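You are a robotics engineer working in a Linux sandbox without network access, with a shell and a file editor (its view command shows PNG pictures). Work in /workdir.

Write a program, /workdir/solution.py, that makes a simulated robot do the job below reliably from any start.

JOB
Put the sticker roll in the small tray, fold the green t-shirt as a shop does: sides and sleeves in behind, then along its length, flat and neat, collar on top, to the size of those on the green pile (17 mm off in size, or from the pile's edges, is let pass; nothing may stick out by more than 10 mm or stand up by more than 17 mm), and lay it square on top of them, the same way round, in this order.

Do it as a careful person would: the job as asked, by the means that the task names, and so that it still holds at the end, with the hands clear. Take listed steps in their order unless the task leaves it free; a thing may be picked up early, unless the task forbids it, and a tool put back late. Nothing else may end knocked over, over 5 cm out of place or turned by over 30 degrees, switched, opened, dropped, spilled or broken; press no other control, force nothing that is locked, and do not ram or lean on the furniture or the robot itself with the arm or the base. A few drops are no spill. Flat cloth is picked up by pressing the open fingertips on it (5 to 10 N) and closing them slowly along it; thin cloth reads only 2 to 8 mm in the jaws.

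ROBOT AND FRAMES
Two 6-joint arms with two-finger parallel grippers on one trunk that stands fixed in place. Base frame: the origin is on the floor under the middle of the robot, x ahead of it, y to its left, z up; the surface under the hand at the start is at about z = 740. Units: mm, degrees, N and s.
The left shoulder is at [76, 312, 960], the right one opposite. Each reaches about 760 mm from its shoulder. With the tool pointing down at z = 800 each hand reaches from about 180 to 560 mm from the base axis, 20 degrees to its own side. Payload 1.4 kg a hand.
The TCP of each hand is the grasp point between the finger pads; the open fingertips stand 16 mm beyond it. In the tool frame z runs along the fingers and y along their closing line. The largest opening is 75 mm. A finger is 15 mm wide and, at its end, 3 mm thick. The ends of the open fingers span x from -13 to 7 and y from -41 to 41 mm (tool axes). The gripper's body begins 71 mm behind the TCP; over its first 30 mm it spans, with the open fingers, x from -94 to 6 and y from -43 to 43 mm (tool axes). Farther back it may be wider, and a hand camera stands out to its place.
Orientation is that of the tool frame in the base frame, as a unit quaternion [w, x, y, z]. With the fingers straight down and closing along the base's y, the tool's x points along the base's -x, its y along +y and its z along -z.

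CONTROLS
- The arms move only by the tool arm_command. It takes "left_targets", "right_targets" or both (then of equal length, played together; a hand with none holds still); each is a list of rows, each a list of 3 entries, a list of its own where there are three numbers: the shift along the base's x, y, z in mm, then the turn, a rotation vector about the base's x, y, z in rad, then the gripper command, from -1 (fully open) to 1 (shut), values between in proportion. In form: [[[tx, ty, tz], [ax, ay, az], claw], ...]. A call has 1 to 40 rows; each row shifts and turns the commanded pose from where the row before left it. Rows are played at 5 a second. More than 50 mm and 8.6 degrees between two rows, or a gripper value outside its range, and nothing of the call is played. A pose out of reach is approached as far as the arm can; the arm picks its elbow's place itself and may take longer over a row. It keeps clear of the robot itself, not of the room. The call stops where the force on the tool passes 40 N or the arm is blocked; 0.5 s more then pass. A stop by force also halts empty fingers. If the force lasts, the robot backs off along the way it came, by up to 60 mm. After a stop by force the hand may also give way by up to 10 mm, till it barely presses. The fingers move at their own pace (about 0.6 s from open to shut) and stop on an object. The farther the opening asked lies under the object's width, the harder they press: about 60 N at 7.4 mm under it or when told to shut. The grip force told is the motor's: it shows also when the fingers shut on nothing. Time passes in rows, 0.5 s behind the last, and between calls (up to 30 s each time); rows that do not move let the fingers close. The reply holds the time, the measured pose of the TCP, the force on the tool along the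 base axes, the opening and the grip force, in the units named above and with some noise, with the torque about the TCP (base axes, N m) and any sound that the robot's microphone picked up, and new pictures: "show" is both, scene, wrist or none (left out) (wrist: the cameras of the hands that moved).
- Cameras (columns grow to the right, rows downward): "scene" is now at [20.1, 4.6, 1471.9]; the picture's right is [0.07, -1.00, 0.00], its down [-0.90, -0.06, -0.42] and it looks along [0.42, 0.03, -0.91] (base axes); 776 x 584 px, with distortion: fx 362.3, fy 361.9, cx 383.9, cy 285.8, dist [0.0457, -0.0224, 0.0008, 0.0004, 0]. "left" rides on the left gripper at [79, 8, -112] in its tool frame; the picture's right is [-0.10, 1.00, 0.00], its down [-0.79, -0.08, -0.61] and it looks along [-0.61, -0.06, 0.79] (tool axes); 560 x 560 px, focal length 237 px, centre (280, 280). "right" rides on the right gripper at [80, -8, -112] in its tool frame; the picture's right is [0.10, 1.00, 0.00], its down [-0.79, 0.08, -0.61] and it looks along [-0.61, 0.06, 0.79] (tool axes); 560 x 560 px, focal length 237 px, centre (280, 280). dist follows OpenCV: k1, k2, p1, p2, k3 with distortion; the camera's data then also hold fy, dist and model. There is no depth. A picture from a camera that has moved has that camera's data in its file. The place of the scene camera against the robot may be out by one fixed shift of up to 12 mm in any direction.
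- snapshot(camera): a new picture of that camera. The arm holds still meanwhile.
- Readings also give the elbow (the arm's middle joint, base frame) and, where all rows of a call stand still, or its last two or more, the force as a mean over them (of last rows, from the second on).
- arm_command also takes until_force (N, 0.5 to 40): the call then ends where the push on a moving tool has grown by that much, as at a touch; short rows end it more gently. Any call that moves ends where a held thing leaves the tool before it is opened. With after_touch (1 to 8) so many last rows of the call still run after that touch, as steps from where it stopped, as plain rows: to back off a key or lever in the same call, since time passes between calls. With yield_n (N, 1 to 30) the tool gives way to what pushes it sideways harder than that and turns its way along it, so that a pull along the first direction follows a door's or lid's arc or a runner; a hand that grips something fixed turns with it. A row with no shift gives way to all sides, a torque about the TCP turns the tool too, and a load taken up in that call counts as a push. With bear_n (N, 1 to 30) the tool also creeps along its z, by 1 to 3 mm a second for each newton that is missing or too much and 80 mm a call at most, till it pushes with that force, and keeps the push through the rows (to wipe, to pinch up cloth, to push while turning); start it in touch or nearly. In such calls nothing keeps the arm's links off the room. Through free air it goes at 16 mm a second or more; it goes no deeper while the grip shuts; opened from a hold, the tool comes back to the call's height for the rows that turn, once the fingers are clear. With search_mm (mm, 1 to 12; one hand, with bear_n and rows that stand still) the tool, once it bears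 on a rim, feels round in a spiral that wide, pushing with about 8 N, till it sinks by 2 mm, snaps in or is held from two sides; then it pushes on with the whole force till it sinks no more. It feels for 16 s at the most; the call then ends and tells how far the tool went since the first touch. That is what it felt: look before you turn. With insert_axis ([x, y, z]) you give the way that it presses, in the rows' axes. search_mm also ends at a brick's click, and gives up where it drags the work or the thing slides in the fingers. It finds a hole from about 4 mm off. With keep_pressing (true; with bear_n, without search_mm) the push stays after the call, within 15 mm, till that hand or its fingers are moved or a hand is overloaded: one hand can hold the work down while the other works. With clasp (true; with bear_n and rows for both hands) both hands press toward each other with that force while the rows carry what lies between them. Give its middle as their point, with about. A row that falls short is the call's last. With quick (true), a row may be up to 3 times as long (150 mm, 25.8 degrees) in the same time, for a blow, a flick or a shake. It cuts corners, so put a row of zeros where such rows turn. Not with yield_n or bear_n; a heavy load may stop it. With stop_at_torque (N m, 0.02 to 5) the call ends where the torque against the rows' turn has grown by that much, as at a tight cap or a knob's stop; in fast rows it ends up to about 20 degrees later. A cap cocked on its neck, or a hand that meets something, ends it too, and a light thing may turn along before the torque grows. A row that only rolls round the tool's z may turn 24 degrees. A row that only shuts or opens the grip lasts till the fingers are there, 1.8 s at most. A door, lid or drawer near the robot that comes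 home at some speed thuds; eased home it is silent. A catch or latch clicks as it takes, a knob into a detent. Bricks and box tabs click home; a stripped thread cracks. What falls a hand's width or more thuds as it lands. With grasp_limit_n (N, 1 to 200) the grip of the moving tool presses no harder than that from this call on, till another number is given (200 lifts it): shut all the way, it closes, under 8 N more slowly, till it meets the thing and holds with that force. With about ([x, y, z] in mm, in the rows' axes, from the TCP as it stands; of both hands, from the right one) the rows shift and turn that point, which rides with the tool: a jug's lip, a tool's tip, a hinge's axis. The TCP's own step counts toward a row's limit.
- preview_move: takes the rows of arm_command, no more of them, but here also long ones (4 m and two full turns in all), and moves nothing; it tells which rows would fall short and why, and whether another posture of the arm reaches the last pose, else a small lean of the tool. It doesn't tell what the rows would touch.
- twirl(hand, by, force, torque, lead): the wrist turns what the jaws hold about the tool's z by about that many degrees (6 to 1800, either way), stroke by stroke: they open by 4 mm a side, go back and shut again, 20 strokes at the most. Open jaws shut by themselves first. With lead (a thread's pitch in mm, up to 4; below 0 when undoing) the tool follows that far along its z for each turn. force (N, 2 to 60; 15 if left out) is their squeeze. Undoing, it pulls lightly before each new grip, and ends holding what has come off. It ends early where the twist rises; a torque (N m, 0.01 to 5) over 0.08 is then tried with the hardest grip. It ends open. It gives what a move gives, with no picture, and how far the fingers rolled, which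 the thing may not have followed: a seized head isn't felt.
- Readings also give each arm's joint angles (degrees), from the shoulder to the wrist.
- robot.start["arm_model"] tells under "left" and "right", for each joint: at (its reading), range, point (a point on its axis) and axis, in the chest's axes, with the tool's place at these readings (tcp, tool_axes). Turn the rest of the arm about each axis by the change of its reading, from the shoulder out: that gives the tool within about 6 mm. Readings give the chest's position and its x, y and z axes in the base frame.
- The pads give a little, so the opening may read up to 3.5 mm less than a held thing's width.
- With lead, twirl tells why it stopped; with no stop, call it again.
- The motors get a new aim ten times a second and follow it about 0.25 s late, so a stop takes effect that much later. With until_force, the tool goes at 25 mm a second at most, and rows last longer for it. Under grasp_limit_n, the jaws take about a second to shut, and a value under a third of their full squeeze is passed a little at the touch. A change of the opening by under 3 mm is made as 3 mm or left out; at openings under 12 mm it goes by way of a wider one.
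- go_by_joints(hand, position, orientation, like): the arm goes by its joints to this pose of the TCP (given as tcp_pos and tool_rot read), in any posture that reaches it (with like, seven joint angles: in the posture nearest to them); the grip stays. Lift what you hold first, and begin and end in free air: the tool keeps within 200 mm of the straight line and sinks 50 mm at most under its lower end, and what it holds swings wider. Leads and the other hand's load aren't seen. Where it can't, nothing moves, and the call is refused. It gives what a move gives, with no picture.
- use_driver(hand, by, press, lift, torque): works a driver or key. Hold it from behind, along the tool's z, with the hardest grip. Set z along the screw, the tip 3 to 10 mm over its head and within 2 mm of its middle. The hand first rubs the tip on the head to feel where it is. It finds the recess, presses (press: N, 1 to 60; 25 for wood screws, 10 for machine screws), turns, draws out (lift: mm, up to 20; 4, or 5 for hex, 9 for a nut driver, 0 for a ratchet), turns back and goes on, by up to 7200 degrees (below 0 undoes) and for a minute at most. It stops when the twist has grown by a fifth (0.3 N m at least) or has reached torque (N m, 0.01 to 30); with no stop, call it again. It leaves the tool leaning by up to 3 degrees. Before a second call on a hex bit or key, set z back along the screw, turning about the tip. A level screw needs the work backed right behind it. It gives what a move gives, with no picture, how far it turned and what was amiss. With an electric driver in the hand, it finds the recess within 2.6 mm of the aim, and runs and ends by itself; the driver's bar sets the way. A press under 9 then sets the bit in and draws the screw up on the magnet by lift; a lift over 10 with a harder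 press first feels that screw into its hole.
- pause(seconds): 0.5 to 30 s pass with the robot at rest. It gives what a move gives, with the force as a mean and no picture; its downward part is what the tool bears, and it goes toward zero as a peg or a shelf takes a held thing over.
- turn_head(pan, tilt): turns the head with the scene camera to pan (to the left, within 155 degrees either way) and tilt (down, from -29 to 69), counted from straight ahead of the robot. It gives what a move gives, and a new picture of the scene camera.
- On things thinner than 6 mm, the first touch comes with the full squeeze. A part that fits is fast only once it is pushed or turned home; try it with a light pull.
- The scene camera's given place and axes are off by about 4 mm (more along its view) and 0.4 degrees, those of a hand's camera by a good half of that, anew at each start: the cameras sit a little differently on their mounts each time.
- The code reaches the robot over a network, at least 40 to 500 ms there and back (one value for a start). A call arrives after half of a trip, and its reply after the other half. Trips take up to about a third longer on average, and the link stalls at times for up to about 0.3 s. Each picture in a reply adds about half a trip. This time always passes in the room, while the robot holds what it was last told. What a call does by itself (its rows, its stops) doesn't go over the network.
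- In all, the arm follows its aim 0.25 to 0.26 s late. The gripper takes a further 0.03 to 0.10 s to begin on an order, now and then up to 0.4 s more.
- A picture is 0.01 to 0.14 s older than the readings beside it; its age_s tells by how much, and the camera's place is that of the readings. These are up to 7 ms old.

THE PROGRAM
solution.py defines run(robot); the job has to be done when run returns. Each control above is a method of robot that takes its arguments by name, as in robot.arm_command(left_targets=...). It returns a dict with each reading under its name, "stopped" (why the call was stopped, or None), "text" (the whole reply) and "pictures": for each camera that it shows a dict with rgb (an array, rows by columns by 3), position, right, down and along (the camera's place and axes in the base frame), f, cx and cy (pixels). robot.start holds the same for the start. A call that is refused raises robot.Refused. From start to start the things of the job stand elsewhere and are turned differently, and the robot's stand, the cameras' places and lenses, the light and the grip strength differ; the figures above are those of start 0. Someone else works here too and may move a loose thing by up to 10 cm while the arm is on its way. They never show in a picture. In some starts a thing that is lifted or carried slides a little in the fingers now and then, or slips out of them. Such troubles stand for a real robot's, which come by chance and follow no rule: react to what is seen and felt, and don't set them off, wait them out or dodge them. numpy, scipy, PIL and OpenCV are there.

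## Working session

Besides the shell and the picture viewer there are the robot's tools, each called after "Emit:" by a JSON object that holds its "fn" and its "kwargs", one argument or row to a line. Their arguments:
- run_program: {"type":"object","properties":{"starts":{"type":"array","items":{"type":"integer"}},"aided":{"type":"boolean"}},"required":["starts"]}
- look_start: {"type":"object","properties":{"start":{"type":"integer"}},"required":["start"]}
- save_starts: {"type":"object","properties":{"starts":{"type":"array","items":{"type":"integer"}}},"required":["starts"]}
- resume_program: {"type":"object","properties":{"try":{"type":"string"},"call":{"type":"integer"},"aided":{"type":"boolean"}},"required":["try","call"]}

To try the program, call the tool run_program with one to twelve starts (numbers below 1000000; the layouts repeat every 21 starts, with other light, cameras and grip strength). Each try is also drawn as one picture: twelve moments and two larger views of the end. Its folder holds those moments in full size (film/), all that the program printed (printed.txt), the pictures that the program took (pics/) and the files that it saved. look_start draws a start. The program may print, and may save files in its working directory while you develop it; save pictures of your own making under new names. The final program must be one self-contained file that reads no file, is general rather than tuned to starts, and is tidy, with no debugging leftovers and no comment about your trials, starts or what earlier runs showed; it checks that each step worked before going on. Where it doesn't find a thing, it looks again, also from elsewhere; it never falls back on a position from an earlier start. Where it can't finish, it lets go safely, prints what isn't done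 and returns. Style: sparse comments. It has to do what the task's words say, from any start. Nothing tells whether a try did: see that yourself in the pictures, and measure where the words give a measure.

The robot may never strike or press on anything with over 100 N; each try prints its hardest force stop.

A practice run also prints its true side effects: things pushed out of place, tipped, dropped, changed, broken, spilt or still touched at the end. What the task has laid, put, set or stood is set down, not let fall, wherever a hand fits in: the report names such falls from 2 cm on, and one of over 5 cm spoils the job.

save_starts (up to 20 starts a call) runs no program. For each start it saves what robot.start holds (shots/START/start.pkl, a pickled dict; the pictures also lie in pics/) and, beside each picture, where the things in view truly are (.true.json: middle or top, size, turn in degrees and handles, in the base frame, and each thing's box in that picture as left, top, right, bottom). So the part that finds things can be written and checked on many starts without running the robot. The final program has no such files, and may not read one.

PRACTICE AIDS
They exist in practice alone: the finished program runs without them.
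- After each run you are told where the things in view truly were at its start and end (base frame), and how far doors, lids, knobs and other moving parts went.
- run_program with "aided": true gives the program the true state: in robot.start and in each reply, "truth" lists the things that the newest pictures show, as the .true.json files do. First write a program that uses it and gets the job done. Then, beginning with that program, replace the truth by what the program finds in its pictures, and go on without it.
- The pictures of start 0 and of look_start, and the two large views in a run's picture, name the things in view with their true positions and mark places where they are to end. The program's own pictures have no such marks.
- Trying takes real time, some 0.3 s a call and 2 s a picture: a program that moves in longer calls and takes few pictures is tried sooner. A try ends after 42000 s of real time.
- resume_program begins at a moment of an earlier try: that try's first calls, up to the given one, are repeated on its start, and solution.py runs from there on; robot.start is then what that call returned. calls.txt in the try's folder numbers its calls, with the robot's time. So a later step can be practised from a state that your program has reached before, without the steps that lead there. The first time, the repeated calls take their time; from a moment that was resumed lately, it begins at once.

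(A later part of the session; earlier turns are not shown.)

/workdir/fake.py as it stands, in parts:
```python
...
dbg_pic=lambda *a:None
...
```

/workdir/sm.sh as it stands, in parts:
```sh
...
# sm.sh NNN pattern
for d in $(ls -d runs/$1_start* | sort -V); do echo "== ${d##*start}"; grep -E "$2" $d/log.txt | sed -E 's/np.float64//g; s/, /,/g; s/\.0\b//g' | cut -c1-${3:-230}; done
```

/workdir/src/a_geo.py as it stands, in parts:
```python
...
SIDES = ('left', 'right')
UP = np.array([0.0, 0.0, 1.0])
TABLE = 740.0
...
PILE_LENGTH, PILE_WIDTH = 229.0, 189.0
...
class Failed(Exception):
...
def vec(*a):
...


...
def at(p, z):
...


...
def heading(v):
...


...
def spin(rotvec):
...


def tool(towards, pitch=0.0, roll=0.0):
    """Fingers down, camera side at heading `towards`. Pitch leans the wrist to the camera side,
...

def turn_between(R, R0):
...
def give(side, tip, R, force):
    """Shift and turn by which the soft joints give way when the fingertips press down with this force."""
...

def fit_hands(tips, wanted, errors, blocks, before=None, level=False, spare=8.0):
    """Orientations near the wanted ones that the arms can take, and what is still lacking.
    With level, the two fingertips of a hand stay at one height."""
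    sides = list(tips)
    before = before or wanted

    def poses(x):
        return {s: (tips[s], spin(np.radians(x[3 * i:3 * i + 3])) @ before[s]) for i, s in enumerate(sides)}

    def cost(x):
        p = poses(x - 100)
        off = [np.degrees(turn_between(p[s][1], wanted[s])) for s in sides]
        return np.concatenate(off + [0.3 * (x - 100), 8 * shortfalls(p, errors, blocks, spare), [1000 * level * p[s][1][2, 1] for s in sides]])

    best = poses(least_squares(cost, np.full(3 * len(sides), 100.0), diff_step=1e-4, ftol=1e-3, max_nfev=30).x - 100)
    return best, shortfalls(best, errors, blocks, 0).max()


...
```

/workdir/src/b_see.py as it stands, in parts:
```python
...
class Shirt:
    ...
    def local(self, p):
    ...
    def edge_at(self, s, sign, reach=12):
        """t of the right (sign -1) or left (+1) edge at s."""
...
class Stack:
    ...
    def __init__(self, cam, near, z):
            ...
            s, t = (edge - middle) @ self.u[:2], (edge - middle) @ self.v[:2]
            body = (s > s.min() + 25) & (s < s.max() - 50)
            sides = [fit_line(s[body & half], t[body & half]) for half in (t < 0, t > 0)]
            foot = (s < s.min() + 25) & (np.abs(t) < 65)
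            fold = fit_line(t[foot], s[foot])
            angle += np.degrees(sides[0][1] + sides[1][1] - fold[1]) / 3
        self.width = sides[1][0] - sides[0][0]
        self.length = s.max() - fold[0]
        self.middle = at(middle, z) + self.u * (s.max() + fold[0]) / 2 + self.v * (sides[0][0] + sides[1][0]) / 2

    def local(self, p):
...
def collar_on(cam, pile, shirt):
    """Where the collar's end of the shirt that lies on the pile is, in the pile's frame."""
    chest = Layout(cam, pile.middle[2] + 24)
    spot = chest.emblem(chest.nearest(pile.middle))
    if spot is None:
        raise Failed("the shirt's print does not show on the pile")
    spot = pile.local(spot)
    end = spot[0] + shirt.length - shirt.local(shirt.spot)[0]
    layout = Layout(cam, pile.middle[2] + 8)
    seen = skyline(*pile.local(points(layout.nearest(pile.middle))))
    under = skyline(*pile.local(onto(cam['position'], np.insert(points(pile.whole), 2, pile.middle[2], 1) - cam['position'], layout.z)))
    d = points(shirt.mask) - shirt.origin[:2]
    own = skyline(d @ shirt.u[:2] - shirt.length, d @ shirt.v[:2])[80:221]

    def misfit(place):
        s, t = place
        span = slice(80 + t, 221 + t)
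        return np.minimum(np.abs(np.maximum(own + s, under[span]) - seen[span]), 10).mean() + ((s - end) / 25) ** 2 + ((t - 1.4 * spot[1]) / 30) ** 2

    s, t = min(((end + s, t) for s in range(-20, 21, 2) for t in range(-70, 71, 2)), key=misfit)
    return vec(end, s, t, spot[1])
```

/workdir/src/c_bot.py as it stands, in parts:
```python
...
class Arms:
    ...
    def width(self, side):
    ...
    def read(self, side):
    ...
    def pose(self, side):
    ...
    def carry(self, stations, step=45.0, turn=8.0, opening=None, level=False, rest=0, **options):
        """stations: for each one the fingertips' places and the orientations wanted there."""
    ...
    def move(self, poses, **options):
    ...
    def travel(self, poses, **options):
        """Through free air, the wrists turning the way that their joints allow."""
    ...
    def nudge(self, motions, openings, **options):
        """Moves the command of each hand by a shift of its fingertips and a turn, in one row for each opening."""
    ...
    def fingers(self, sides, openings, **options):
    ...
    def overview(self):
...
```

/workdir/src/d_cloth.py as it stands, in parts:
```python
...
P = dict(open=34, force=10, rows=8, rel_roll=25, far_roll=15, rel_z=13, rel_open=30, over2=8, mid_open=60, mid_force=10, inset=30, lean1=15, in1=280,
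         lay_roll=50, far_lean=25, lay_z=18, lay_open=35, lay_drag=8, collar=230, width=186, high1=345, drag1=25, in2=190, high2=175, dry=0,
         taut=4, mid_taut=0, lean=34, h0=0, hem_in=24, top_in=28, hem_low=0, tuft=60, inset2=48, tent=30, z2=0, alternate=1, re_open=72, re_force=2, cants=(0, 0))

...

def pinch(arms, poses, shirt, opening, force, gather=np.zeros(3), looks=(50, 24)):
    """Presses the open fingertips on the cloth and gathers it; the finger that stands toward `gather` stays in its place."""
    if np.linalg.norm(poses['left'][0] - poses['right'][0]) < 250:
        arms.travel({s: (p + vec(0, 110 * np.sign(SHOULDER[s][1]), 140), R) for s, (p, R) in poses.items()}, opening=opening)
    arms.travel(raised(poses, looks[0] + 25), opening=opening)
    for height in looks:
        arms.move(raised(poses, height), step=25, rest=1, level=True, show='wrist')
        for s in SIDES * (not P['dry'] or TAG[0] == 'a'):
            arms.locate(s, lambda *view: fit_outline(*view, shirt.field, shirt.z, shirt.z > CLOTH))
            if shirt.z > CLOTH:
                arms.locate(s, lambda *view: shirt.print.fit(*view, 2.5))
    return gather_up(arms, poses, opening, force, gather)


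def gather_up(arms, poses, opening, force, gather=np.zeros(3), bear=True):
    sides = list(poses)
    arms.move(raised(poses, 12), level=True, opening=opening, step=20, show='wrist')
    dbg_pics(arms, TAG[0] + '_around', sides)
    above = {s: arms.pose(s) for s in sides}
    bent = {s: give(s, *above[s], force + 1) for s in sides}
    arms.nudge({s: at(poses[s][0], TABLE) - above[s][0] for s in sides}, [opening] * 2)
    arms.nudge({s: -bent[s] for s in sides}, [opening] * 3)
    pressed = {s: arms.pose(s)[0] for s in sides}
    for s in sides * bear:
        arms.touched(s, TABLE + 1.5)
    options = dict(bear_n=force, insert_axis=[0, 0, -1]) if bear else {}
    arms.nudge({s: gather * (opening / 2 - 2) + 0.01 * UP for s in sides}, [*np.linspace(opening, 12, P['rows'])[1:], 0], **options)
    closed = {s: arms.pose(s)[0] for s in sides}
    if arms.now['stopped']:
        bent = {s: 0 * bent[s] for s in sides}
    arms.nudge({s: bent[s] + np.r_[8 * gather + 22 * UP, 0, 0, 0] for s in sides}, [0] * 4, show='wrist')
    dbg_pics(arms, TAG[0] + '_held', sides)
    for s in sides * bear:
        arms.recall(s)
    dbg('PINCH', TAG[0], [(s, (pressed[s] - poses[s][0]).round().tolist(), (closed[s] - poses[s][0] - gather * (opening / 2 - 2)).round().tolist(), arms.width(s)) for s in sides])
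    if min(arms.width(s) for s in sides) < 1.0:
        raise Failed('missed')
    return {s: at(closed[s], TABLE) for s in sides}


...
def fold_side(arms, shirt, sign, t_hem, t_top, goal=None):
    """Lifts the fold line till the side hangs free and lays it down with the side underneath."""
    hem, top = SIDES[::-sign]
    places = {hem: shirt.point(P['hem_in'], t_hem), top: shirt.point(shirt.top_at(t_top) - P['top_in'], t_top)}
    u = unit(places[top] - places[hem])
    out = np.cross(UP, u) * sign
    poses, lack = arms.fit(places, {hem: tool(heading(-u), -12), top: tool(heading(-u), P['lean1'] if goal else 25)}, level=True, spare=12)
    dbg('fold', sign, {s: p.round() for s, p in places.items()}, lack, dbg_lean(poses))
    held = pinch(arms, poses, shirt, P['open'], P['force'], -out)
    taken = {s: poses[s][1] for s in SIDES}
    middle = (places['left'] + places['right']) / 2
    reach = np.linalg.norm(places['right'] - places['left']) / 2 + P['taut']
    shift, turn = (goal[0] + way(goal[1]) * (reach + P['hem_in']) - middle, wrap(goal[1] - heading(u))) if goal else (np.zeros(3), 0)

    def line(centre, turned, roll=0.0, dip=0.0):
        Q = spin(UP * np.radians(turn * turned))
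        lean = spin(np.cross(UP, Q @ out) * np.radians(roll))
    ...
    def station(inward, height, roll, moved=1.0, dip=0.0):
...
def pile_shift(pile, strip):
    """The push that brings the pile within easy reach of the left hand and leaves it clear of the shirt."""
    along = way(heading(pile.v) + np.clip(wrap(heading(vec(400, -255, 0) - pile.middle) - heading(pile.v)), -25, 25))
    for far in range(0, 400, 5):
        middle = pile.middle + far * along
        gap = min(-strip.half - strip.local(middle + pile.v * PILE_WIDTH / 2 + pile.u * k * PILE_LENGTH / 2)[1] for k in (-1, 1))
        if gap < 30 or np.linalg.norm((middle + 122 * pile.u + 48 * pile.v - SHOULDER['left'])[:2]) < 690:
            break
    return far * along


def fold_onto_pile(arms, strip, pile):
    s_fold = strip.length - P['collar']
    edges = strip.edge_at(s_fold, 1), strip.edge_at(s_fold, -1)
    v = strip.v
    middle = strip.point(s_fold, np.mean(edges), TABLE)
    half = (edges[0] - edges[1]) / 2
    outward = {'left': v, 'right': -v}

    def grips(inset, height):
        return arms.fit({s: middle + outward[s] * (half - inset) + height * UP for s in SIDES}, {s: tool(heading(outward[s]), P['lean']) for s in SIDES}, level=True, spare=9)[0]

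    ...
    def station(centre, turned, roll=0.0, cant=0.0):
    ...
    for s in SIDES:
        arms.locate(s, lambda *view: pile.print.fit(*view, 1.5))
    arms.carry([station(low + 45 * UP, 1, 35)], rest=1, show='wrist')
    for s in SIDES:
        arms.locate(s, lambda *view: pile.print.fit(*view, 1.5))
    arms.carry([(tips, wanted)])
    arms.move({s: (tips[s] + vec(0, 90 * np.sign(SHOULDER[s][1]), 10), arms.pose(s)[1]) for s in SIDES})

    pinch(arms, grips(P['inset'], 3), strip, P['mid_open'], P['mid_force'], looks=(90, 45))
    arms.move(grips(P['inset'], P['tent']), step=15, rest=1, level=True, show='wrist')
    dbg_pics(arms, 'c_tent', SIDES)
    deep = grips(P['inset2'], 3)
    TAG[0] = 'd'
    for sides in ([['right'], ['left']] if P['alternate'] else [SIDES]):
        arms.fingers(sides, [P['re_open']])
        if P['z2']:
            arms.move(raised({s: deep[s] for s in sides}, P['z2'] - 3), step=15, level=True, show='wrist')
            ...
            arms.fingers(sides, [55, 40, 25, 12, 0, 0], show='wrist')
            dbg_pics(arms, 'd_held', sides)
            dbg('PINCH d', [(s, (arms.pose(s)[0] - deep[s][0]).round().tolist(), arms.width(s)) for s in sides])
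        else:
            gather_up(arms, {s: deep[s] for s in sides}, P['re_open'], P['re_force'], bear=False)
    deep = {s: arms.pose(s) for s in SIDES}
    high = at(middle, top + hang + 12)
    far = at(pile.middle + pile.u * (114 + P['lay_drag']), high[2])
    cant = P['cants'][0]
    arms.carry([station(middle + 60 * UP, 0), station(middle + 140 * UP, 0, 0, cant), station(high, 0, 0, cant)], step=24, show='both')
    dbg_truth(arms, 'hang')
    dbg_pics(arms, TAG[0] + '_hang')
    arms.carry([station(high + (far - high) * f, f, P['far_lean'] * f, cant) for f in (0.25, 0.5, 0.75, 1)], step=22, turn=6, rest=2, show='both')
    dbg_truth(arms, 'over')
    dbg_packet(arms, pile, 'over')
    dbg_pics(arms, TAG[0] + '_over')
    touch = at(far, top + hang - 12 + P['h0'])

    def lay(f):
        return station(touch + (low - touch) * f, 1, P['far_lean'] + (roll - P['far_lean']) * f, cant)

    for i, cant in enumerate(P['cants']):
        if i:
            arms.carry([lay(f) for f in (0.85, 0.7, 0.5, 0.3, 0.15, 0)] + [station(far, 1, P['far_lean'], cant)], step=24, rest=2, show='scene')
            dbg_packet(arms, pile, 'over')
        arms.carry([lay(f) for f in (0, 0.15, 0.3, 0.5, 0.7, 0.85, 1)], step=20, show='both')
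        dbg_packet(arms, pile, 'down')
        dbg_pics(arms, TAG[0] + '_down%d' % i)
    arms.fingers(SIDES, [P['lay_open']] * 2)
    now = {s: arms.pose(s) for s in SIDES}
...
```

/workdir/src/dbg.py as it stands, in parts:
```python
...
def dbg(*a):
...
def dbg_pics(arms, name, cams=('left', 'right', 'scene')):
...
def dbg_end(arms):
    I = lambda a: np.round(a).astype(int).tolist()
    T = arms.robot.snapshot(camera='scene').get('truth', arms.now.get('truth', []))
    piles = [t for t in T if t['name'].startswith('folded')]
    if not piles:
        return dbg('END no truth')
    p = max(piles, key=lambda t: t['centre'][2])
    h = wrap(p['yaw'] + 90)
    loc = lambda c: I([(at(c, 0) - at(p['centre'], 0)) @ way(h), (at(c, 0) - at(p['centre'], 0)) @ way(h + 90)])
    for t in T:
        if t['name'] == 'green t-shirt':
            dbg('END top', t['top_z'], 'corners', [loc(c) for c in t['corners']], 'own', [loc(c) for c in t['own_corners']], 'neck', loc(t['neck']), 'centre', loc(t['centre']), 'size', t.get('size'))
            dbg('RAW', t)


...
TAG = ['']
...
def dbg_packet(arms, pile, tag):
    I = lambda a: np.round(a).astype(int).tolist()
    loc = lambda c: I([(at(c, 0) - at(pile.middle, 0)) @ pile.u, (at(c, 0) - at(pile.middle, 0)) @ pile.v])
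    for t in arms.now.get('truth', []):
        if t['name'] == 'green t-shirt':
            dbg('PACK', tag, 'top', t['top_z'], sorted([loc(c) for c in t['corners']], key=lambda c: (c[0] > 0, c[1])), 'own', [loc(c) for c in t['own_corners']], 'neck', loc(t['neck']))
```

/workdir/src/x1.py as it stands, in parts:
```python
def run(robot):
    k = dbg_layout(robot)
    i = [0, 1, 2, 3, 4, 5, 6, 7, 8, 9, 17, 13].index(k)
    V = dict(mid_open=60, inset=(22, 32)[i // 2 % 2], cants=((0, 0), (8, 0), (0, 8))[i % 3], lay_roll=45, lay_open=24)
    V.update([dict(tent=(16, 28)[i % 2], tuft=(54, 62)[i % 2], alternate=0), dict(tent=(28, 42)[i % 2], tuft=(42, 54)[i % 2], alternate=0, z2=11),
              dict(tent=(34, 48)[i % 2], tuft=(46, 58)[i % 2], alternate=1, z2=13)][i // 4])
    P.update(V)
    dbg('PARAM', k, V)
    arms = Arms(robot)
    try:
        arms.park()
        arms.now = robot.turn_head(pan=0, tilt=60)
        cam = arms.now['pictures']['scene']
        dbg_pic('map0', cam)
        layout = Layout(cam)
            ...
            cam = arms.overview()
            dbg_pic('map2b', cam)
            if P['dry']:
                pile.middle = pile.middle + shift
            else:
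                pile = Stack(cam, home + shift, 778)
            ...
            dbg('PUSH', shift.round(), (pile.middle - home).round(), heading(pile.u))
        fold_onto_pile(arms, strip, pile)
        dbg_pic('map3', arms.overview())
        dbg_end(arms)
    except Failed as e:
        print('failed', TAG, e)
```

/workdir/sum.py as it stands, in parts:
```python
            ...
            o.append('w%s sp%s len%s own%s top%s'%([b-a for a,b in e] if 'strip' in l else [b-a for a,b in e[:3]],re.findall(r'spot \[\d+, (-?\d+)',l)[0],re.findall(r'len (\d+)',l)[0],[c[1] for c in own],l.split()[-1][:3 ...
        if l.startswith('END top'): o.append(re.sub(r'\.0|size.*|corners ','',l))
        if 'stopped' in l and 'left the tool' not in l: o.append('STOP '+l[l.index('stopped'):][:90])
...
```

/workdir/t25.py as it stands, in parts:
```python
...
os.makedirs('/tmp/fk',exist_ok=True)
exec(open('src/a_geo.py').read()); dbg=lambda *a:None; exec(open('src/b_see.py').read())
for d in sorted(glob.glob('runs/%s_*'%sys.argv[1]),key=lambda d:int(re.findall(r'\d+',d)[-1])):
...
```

View /workdir/pics/a.png

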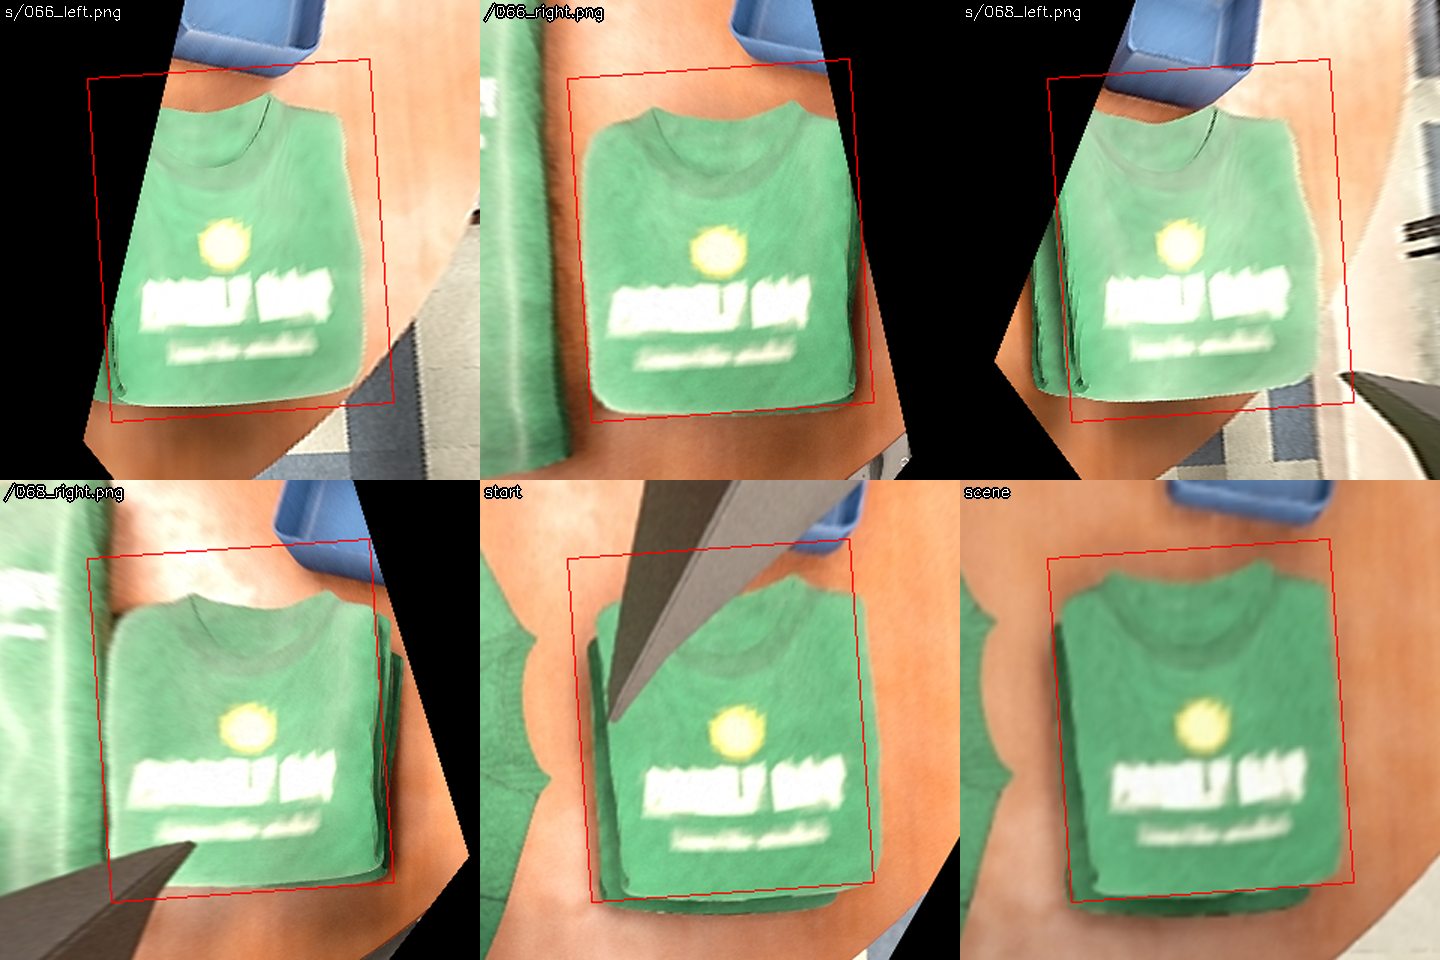

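```bash
cd /workdir && python3 - <<'E'
s=open('src/b_see.py').read()
s=s.replace("np.maximum(own + s, under[span])","np.maximum(own + s - np.arange(-70, 71) * t / 200, under[span])")
s=s.replace("    return vec(end, s, t, spot[1])","    return vec((end - 8 + s) / 2, t)")
s=s.replace("self.u * (s.max() + fold[0]) / 2 + self.v * (sides[0][0] + sides[1][0]) / 2","self.u * ((s.max() + fold[0]) / 2 + 4) + self.v * ((sides[0][0] + sides[1][0]) / 2 + 2)")
open('src/b_see.py','w').write(s)

s=open('src/a_geo.py').read()
s=s.replace("level=False, spare=8.0):","level=False, spare=8.0, firm=1.0):")
s=s.replace("    With level, the two fingertips of a hand stay at one height.","    With level, the two fingertips of a hand stay at one height; firm weighs the turns about the tool's axes.")
s=s.replace("off = [np.degrees(turn_between(p[s][1], wanted[s])) for s in sides]","off = [firm * np.degrees(turn_between(p[s][1], wanted[s]) @ wanted[s]) for s in sides]")
open('src/a_geo.py','w').write(s)

s=open('src/d_cloth.py').read()
s=s.replace("looks=(50, 24)):","looks=(50, 24), least=2.8):")
s=s.replace('''    return gather_up(arms, poses, opening, force, gather)
''','''    for attempt in range(3):
        gather_up(arms, poses, opening, force, gather)
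        poses = {s: pose for s, pose in poses.items() if arms.width(s) < least}
        if not poses or attempt == 2:
            break
        opening = min(opening + 8, 74)
        arms.fingers(list(poses), [opening])
    if min(arms.width(s) for s in SIDES) < 1.0:
        raise Failed('missed')
''')
s=s.replace('''    if min(arms.width(s) for s in sides) < 1.0:
        raise Failed('missed')
    return {s: at(closed[s], TABLE) for s in sides}
''','')
s=s.replace("held = pinch(arms, poses, shirt, P['open'], P['force'], -out)","pinch(arms, poses, shirt, P['open'], P['force'], -out, least=2.0 if goal else 2.7)")
s=s.replace("looks=(90, 45))","looks=(90, 45), least=2.5)")
s=s.replace("level=True, spare=9)[0]","level=True, spare=8, firm=vec(5, 1, 5))[0]")
a=s.index("    for i, cant in enumerate(P['cants'])")
s=s[:a]+'''    for attempt in range(3):
        arms.carry([lay(f) for f in (0, 0.15, 0.3, 0.5, 0.7, 0.85, 1)], step=20, show='both')
        dbg_packet(arms, pile, 'down')
        dbg_pics(arms, TAG[0] + '_down%d' % attempt)
        ahead, aside = (collar_on(arms.now['pictures']['scene'], pile, shirt) if not P['dry'] else vec(124, -12 * (attempt == 0))) - (PILE_LENGTH / 2 - 1, centred)
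        dbg('LAY', round(ahead), round(aside))
        if attempt == 2 or (abs(aside) < 8 and -6 < ahead < 25):
            break
        arms.carry([lay(f) for f in (0.85, 0.7, 0.5, 0.3, 0.15, 0)] + [lay(0, 30)], step=24)
        swing -= 0.8 * np.degrees(aside / 190)
        forward += 6 - ahead
        arms.carry([lay(0, 30)], step=15, rest=2)
    if ahead > 3:
        forward -= ahead
        arms.carry([lay(1)], step=10, show='scene')
        dbg_packet(arms, pile, 'back')
    arms.fingers(SIDES, [P['lay_open']] * 2)
    now = {s: arms.pose(s) for s in SIDES}
    away = {'left': pile.v - P['retreat'] * pile.u, 'right': -pile.v - P['retreat'] * pile.u}
    arms.carry([({s: now[s][0] + d * away[s] + h * UP for s in SIDES}, {s: now[s][1] for s in SIDES}) for d, h in ((35, 2), (70, 4), (85, 70))], step=20)


def pat(arms, side, spots, R, base, force):
    arms.travel({side: (at(spots[0], base + 110), R)}, opening=60)
    for p in spots:
        arms.carry([({side: at(p, base + h)}, {side: R}) for h in (45, 6)], step=25, level=True)
        bent = give(side, *arms.pose(side), force)
        arms.nudge({side: -bent}, [60] * 3)
        arms.nudge({side: bent + np.r_[42 * UP, 0, 0, 0]}, [60] * 3)
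    arms.move({side: (at(p, base + 110), R)})
'''
s=s.replace('''    def lay(f):
        return station(touch + (low - touch) * f, 1, P['far_lean'] + (roll - P['far_lean']) * f, cant)
''','''    swing, forward = 0.0, 0.0
    centred = strip.local(strip.spot)[1] - (strip.edge_at(350, 1) + strip.edge_at(350, -1)) / 2 - 2 if not P['dry'] else 0

    def lay(f, higher=0.0):
        tips, wanted = station(touch + (low - touch) * f + forward * pile.u + higher * UP, 1, P['far_lean'] + (roll - P['far_lean']) * f, cant)
        Q, pivot = spin(UP * np.radians(swing)), pile.middle - 100 * pile.u
        return {s: pivot + Q @ (p - pivot) for s, p in tips.items()}, {s: Q @ R for s, R in wanted.items()}
''')
s=s.replace("cant = P['cants'][0]","cant = P['cant']").replace("cants=(0, 0)","cant=0, retreat=0").replace("def fold_onto_pile(arms, strip, pile):","def fold_onto_pile(arms, strip, pile, shirt):")
s=s.replace("gap < 30","gap < 40")
open('src/d_cloth.py','w').write(s)

s=open('src/x1.py').read()
a=s.index("    V = dict"); b=s.index("    P.update")
s=s[:a]+'''    P.update(mid_open=60, inset=26, lay_roll=45, lay_open=28, alternate=0, lean=29, width=190)
    V = dict(inset2=(32, 41)[i % 2], mid_taut=(0, 3)[i // 2 % 2], top_in=(17, 22)[i % 3 > 0])
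    V.update([dict(tent=28, tuft=62), dict(tent=40, tuft=72), dict(tent=42, tuft=55, z2=9)][i // 4])
'''+s[b:]
s=s.replace("+ 168,","+ 175,").replace("+ 184)","+ 189)").replace("fold_onto_pile(arms, strip, pile)","fold_onto_pile(arms, strip, pile, shirt)")
s=s.replace('''        dbg_end(arms)
''','''        dbg_end(arms)
        TAG[0] = 'e'
        if i % 2 == i // 2 % 2:
            pat(arms, 'right', [pile.middle + a * pile.u + b * pile.v for b in (70, -70) for a in (-65, -35, 45)], tool(heading(pile.u) - 90), 782, (4, 12)[i % 2])
            dbg_pic('map4', arms.overview())
            dbg_end(arms)
''')
open('src/x1.py','w').write(s)
s=open('sum.py').read()
s=s.replace("        if l.startswith('END top'): o.append(","        if l.startswith('LAY'): o.append(l)\n        if l.startswith('END top'): o.append('\\n   '+")
open('sum.py','w').write(s)
s=open('src/dbg.py').read()
s=s.replace("'corners', [loc(c) for c in t['corners']], 'own'","sorted([loc(c) for c in t['corners']], key=lambda c: (c[0] > 0, c[1])), 'own'")
open('src/dbg.py','w').write(s)
E
python3 t25.py 021 | sed 's/\.0//g'; ./mk.sh x1.py; python3 fake.py 0 | sed -E 's/np.float64//g; s/, /,/g' | grep -vE 'miss|outline|print' | sed -n '/PINCH c/,$p' | cut -c1-170
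```

```text
t0 216 447 [331.   2.] ([121, -30], '[110, -25]') ([120, -30], '[111, -19]')
t1 216 448 [332.   2.] ([121, -30], '[108, -39]') ([122, -26], '[109, -31]')
t2 217 453 [335.   2.]
t3 215 447 [330.   2.] ([115, -12], '[107, -7]') ([116, -12], '[112, -7]')
t4 215 448 [331.   2.] ([119, -34], '[109, -33]') ([117, -30], '[107, -28]')
t5 219 452 [334.   2.] ([120, 0], '[103, 10]') ([120, -2], '[104, 8]')
t6 218 450 [333.   2.] ([115, -6], '[106, 2]') ([116, -6], '[106, 3]')
t7 215 447 [331.   2.] ([123, -20], '[107, -13]') ([119, -14], '[103, -6]')
t8 216 448 [332.   2.] ([120, -22], '[108, -20]') ([117, -24], '[108, -21]')
t9 215 443 [328.   3.] ([123, -28], '[129, -38]') ([123, -28], '[130, -38]')
13 216 448 [332.   2.] ([122, -50], '[115, -53]') ([124, -64], '[113, -43]')
17 218 453 [334.   2.] ([120, 4], '[99, 10]') ([118, 6], '[99, 10]')
PINCH c [('left',[-21.0,12.0,-31.0],[-21.0,12.0,-31.0],4),('right',[-17.0,-10.0,-31.0],[-17.0,-10.0,-31.0],4)]
 t104.6 w2 n2 L [438,64,768] F[-1,0,0] w4.0 R [457,-73,768] F[0,0,0] w4.0 [('l',98,29,0),('r',-82,29,0)]  
 t105.6 w2 n1 L [438,64,768] F[-1,0,0] w72.0 R [457,-73,768] F[0,0,0] w72.0 [('l',98,29,0),('r',-82,29,0)]  
 t106.6 w2 n1 L [439,58,755] F[-1,0,0] w72.0 R [456,-67,755] F[0,0,0] w72.0 [('l',98,29,0),('r',-82,29,0)]  
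 t107.8 w2 n2 L [439,58,740] F[-1,0,0] w72.0 R [456,-67,740] F[0,0,0] w72.0 [('l',98,29,0),('r',-82,29,0)]  
 t109.2 w2 n3 L [435,60,734] F[-1,0,0] w72.0 R [452,-69,734] F[0,0,0] w72.0 [('l',98,28,-1),('r',-82,29,1)]  
 t111.6 w2 n8 L [435,60,734] F[-1,0,0] w4.0 R [452,-69,734] F[0,0,0] w4.0 [('l',98,28,-1),('r',-82,29,1)]  
 t113.2 w2 n4 L [439,58,762] F[-1,0,0] w4.0 R [456,-67,762] F[0,0,0] w4.0 [('l',98,29,0),('r',-82,29,0)]  
PINCH d [('left',[-4.0,2.0,-9.0],[-4.0,2.0,-9.0],4),('right',[-4.0,-2.0,-9.0],[-4.0,-2.0,-9.0],4)]
 t116.0 w2 n10 L [439,58,958] F[-1,0,0] w4.0 R [456,-67,958] F[0,0,0] w4.0 [('l',98,29,0),('r',-82,29,0)]  
    off {'l': [-4,-5,0],'r': [-1,0,0]} [[499,-134,958],[507,-260,958]]
    off {'l': [-10,-12,1],'r': [-1,0,0]} [[519,-198,958],[524,-324,958]]
 t120.4 w2 n18 L [519,-198,958] F[-1,0,0] w4.0 R [524,-324,958] F[0,0,0] w4.0 [('l',70,35,34),('r',-74,26,-24)]  
    off {'l': [-9,-10,2],'r': [0,0,0]} [[519,-198,934],[524,-324,934]]
    off {'l': [-4,-5,1],'r': [0,0,0]} [[493,-199,914],[498,-325,914]]
    off {'l': [0,0,0],'r': [0,3,5]} [[346,-206,800],[352,-332,800]]
 t124.4 w2 n16 L [346,-206,800] F[-1,0,0] w4.0 R [352,-332,800] F[0,0,0] w4.0 [('l',71,20,45),('r',-72,21,-42)]  
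LAY 10 -12
    off {'l': [-4,-5,1],'r': [0,0,0]} [[493,-199,914],[498,-325,914]]
    off {'l': [-9,-10,2],'r': [0,0,0]} [[519,-198,934],[524,-324,934]]
    off {'l': [-11,-12,2],'r': [0,0,0]} [[519,-198,964],[524,-324,964]]
 t128.0 w3 n14 L [519,-198,964] F[-1,0,0] w4.0 R [524,-324,964] F[0,0,0] w4.0 [('l',70,35,35),('r',-74,26,-25)]  
    off {'l': [-8,-10,2],'r': [0,0,0]} [[510,-188,964],[522,-313,964]]
 t129.4 w3 n3 L [510,-188,964] F[-1,0,0] w4.0 R [522,-313,964] F[0,0,0] w4.0 [('l',74,34,33),('r',-71,26,-25)]  
    off {'l': [-7,-8,1],'r': [0,0,0]} [[510,-188,934],[522,-313,934]]
    off {'l': [-3,-4,0],'r': [0,0,0]} [[484,-190,914],[496,-316,914]]
    off {'l': [0,0,0],'r': [1,4,3]} [[364,-202,820],[376,-327,820]]
    off {'l': [0,0,0],'r': [0,5,7]} [[338,-204,800],[350,-330,800]]
 t133.4 w3 n16 L [338,-204,800] F[-1,0,0] w4.0 R [350,-330,800] F[0,0,0] w4.0 [('l',74,20,45),('r',-72,21,-42)]  
LAY 10 0
    off {'l': [0,-1,0],'r': [-2,6,8]} [[327,-206,800],[340,-331,800]]
 t134.6 w3 n2 L [327,-206,800] F[-1,0,0] w4.0 R [340,-331,800] F[0,0,0] w4.0 [('l',74,20,45),('r',-74,22,-39)]  
 t135.8 w3 n2 L [327,-206,800] F[-1,0,0] w28.0 R [340,-331,800] F[0,0,0] w28.0 [('l',74,20,45),('r',-74,22,-39)]  
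    off {'l': [0,0,0],'r': [2,5,4]} [[326,-171,802],[341,-366,802]]
    off {'l': [0,0,0],'r': [3,9,8]} [[324,-136,804],[343,-401,804]]
    off {'l': [0,0,0],'r': [4,10,9]} [[323,-121,870],[344,-416,870]]
 t138.2 w3 n8 L [323,-121,870] F[-1,0,0] w28.0 R [344,-416,870] F[0,0,0] w28.0 [('l',74,20,45),('r',-88,21,-39)]  
    off {'l': [0,0,0],'r': [4,8,8]} [[323,-31,870],[344,-506,870]]
 t139.4 w3 n2 L [323,-31,870] F[-1,0,0] w28.0 R [344,-506,870] F[0,0,0] w28.0 [('l',74,20,45),('r',-100,20,-38)]  
 t143.8 w3 n18 L [230,520,930] F[-1,0,0] w28.0 R [230,-520,930] F[0,0,0] w28.0 [('l',-171,0,1),('r',171,1,0)]  
END no truth
 t147.4 w3 n14 R [331,-200,892] F[0,0,0] w60.0 [('r',-89,0,0)]  
 t149.2 w3 n5 R [331,-200,788] F[0,0,0] w60.0 [('r',-87,0,0)]  
 t150.6 w3 n3 R [329,-201,785] F[0,0,0] w60.0 [('r',-87,0,1)]  
 t152.0 w3 n3 R [331,-200,830] F[0,0,0] w60.0 [('r',-87,0,0)]  
 t153.6 w3 n4 R [361,-199,788] F[0,0,0] w60.0 [('r',-87,0,0)]  
 t155.0 w3 n3 R [358,-200,784] F[0,0,0] w60.0 [('r',-87,0,1)]  
 t156.4 w3 n3 R [361,-199,830] F[0,0,0] w60.0 [('r',-87,0,0)]  
 t158.4 w3 n6 R [441,-195,788] F[0,0,0] w60.0 [('r',-87,0,0)]  
 t159.8 w3 n3 R [437,-196,782] F[0,0,0] w60.0 [('r',-87,0,1)]  
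 t161.2 w3 n3 R [441,-195,830] F[0,0,0] w60.0 [('r',-87,0,0)]  
 t164.0 w3 n10 R [338,-340,788] F[0,0,0] w60.0 [('r',-87,0,0)]  
 t165.4 w3 n3 R [334,-340,785] F[0,0,0] w60.0 [('r',-87,0,1)]  
 t166.8 w3 n3 R [338,-340,830] F[0,0,0] w60.0 [('r',-87,0,0)]  
 t168.4 w3 n4 R [368,-338,788] F[0,0,0] w60.0 [('r',-87,0,0)]  
 t169.8 w3 n3 R [364,-338,784] F[0,0,0] w60.0 [('r',-87,0,1)]  
 t171.2 w3 n3 R [368,-338,830] F[0,0,0] w60.0 [('r',-87,0,0)]  
 t173.2 w3 n6 R [448,-335,788] F[0,0,0] w60.0 [('r',-87,0,0)]  
 t174.6 w3 n3 R [443,-335,782] F[0,0,0] w60.0 [('r',-87,0,1)]  
 t176.0 w3 n3 R [448,-335,830] F[0,0,0] w60.0 [('r',-87,0,0)]  
 t177.2 w3 n2 R [448,-335,892] F[0,0,0] w60.0 [('r',-87,0,0)]  
 t181.0 w3 n15 L [230,520,930] F[-1,0,0] w28.0 R [230,-520,930] F[0,0,0] w60.0 [('l',-170,0,0),('r',173,0,0)]  
END no truth
```

```bash
cd /workdir && sed -i "s/tool(heading(outward\[s\]), P\['lean'\])/tool(heading(outward[s]), P['lean'][s])/" src/d_cloth.py && sed -i "s/lean=29, width=190/lean=dict(left=37, right=29), far_lean=32, width=190/" src/x1.py && ./mk.sh x1.py && python3 fake.py 0 | grep -E 'off|lack|rror' | head -12
```

```text
   !! row lack (np.float64(3.0), 20, 2)
   !! row lack (np.float64(3.0), 20, 7)
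   !! row lack (np.float64(1.4), 0, 3)
    off {'l': [-4, -4, 0], 'r': [-1, 0, 0]} [[519, -198, 958], [524, -324, 958]]
    off {'l': [0, 0, 0], 'r': [0, 3, 5]} [[346, -206, 800], [352, -332, 800]]
    off {'l': [-4, -4, 1], 'r': [0, 0, 0]} [[519, -198, 964], [524, -324, 964]]
    off {'l': [0, 0, 0], 'r': [2, 4, 3]} [[364, -202, 820], [376, -327, 820]]
    off {'l': [0, 0, 0], 'r': [0, 5, 6]} [[338, -204, 800], [350, -330, 800]]
    off {'l': [0, 0, 0], 'r': [-2, 6, 8]} [[327, -206, 800], [340, -331, 800]]
    off {'l': [0, 0, 0], 'r': [2, 5, 4]} [[326, -171, 802], [341, -366, 802]]
    off {'l': [0, 0, 0], 'r': [3, 9, 8]} [[324, -136, 804], [343, -401, 804]]
    off {'l': [0, 0, 0], 'r': [4, 10, 9]} [[323, -121, 870], [344, -416, 870]]
```

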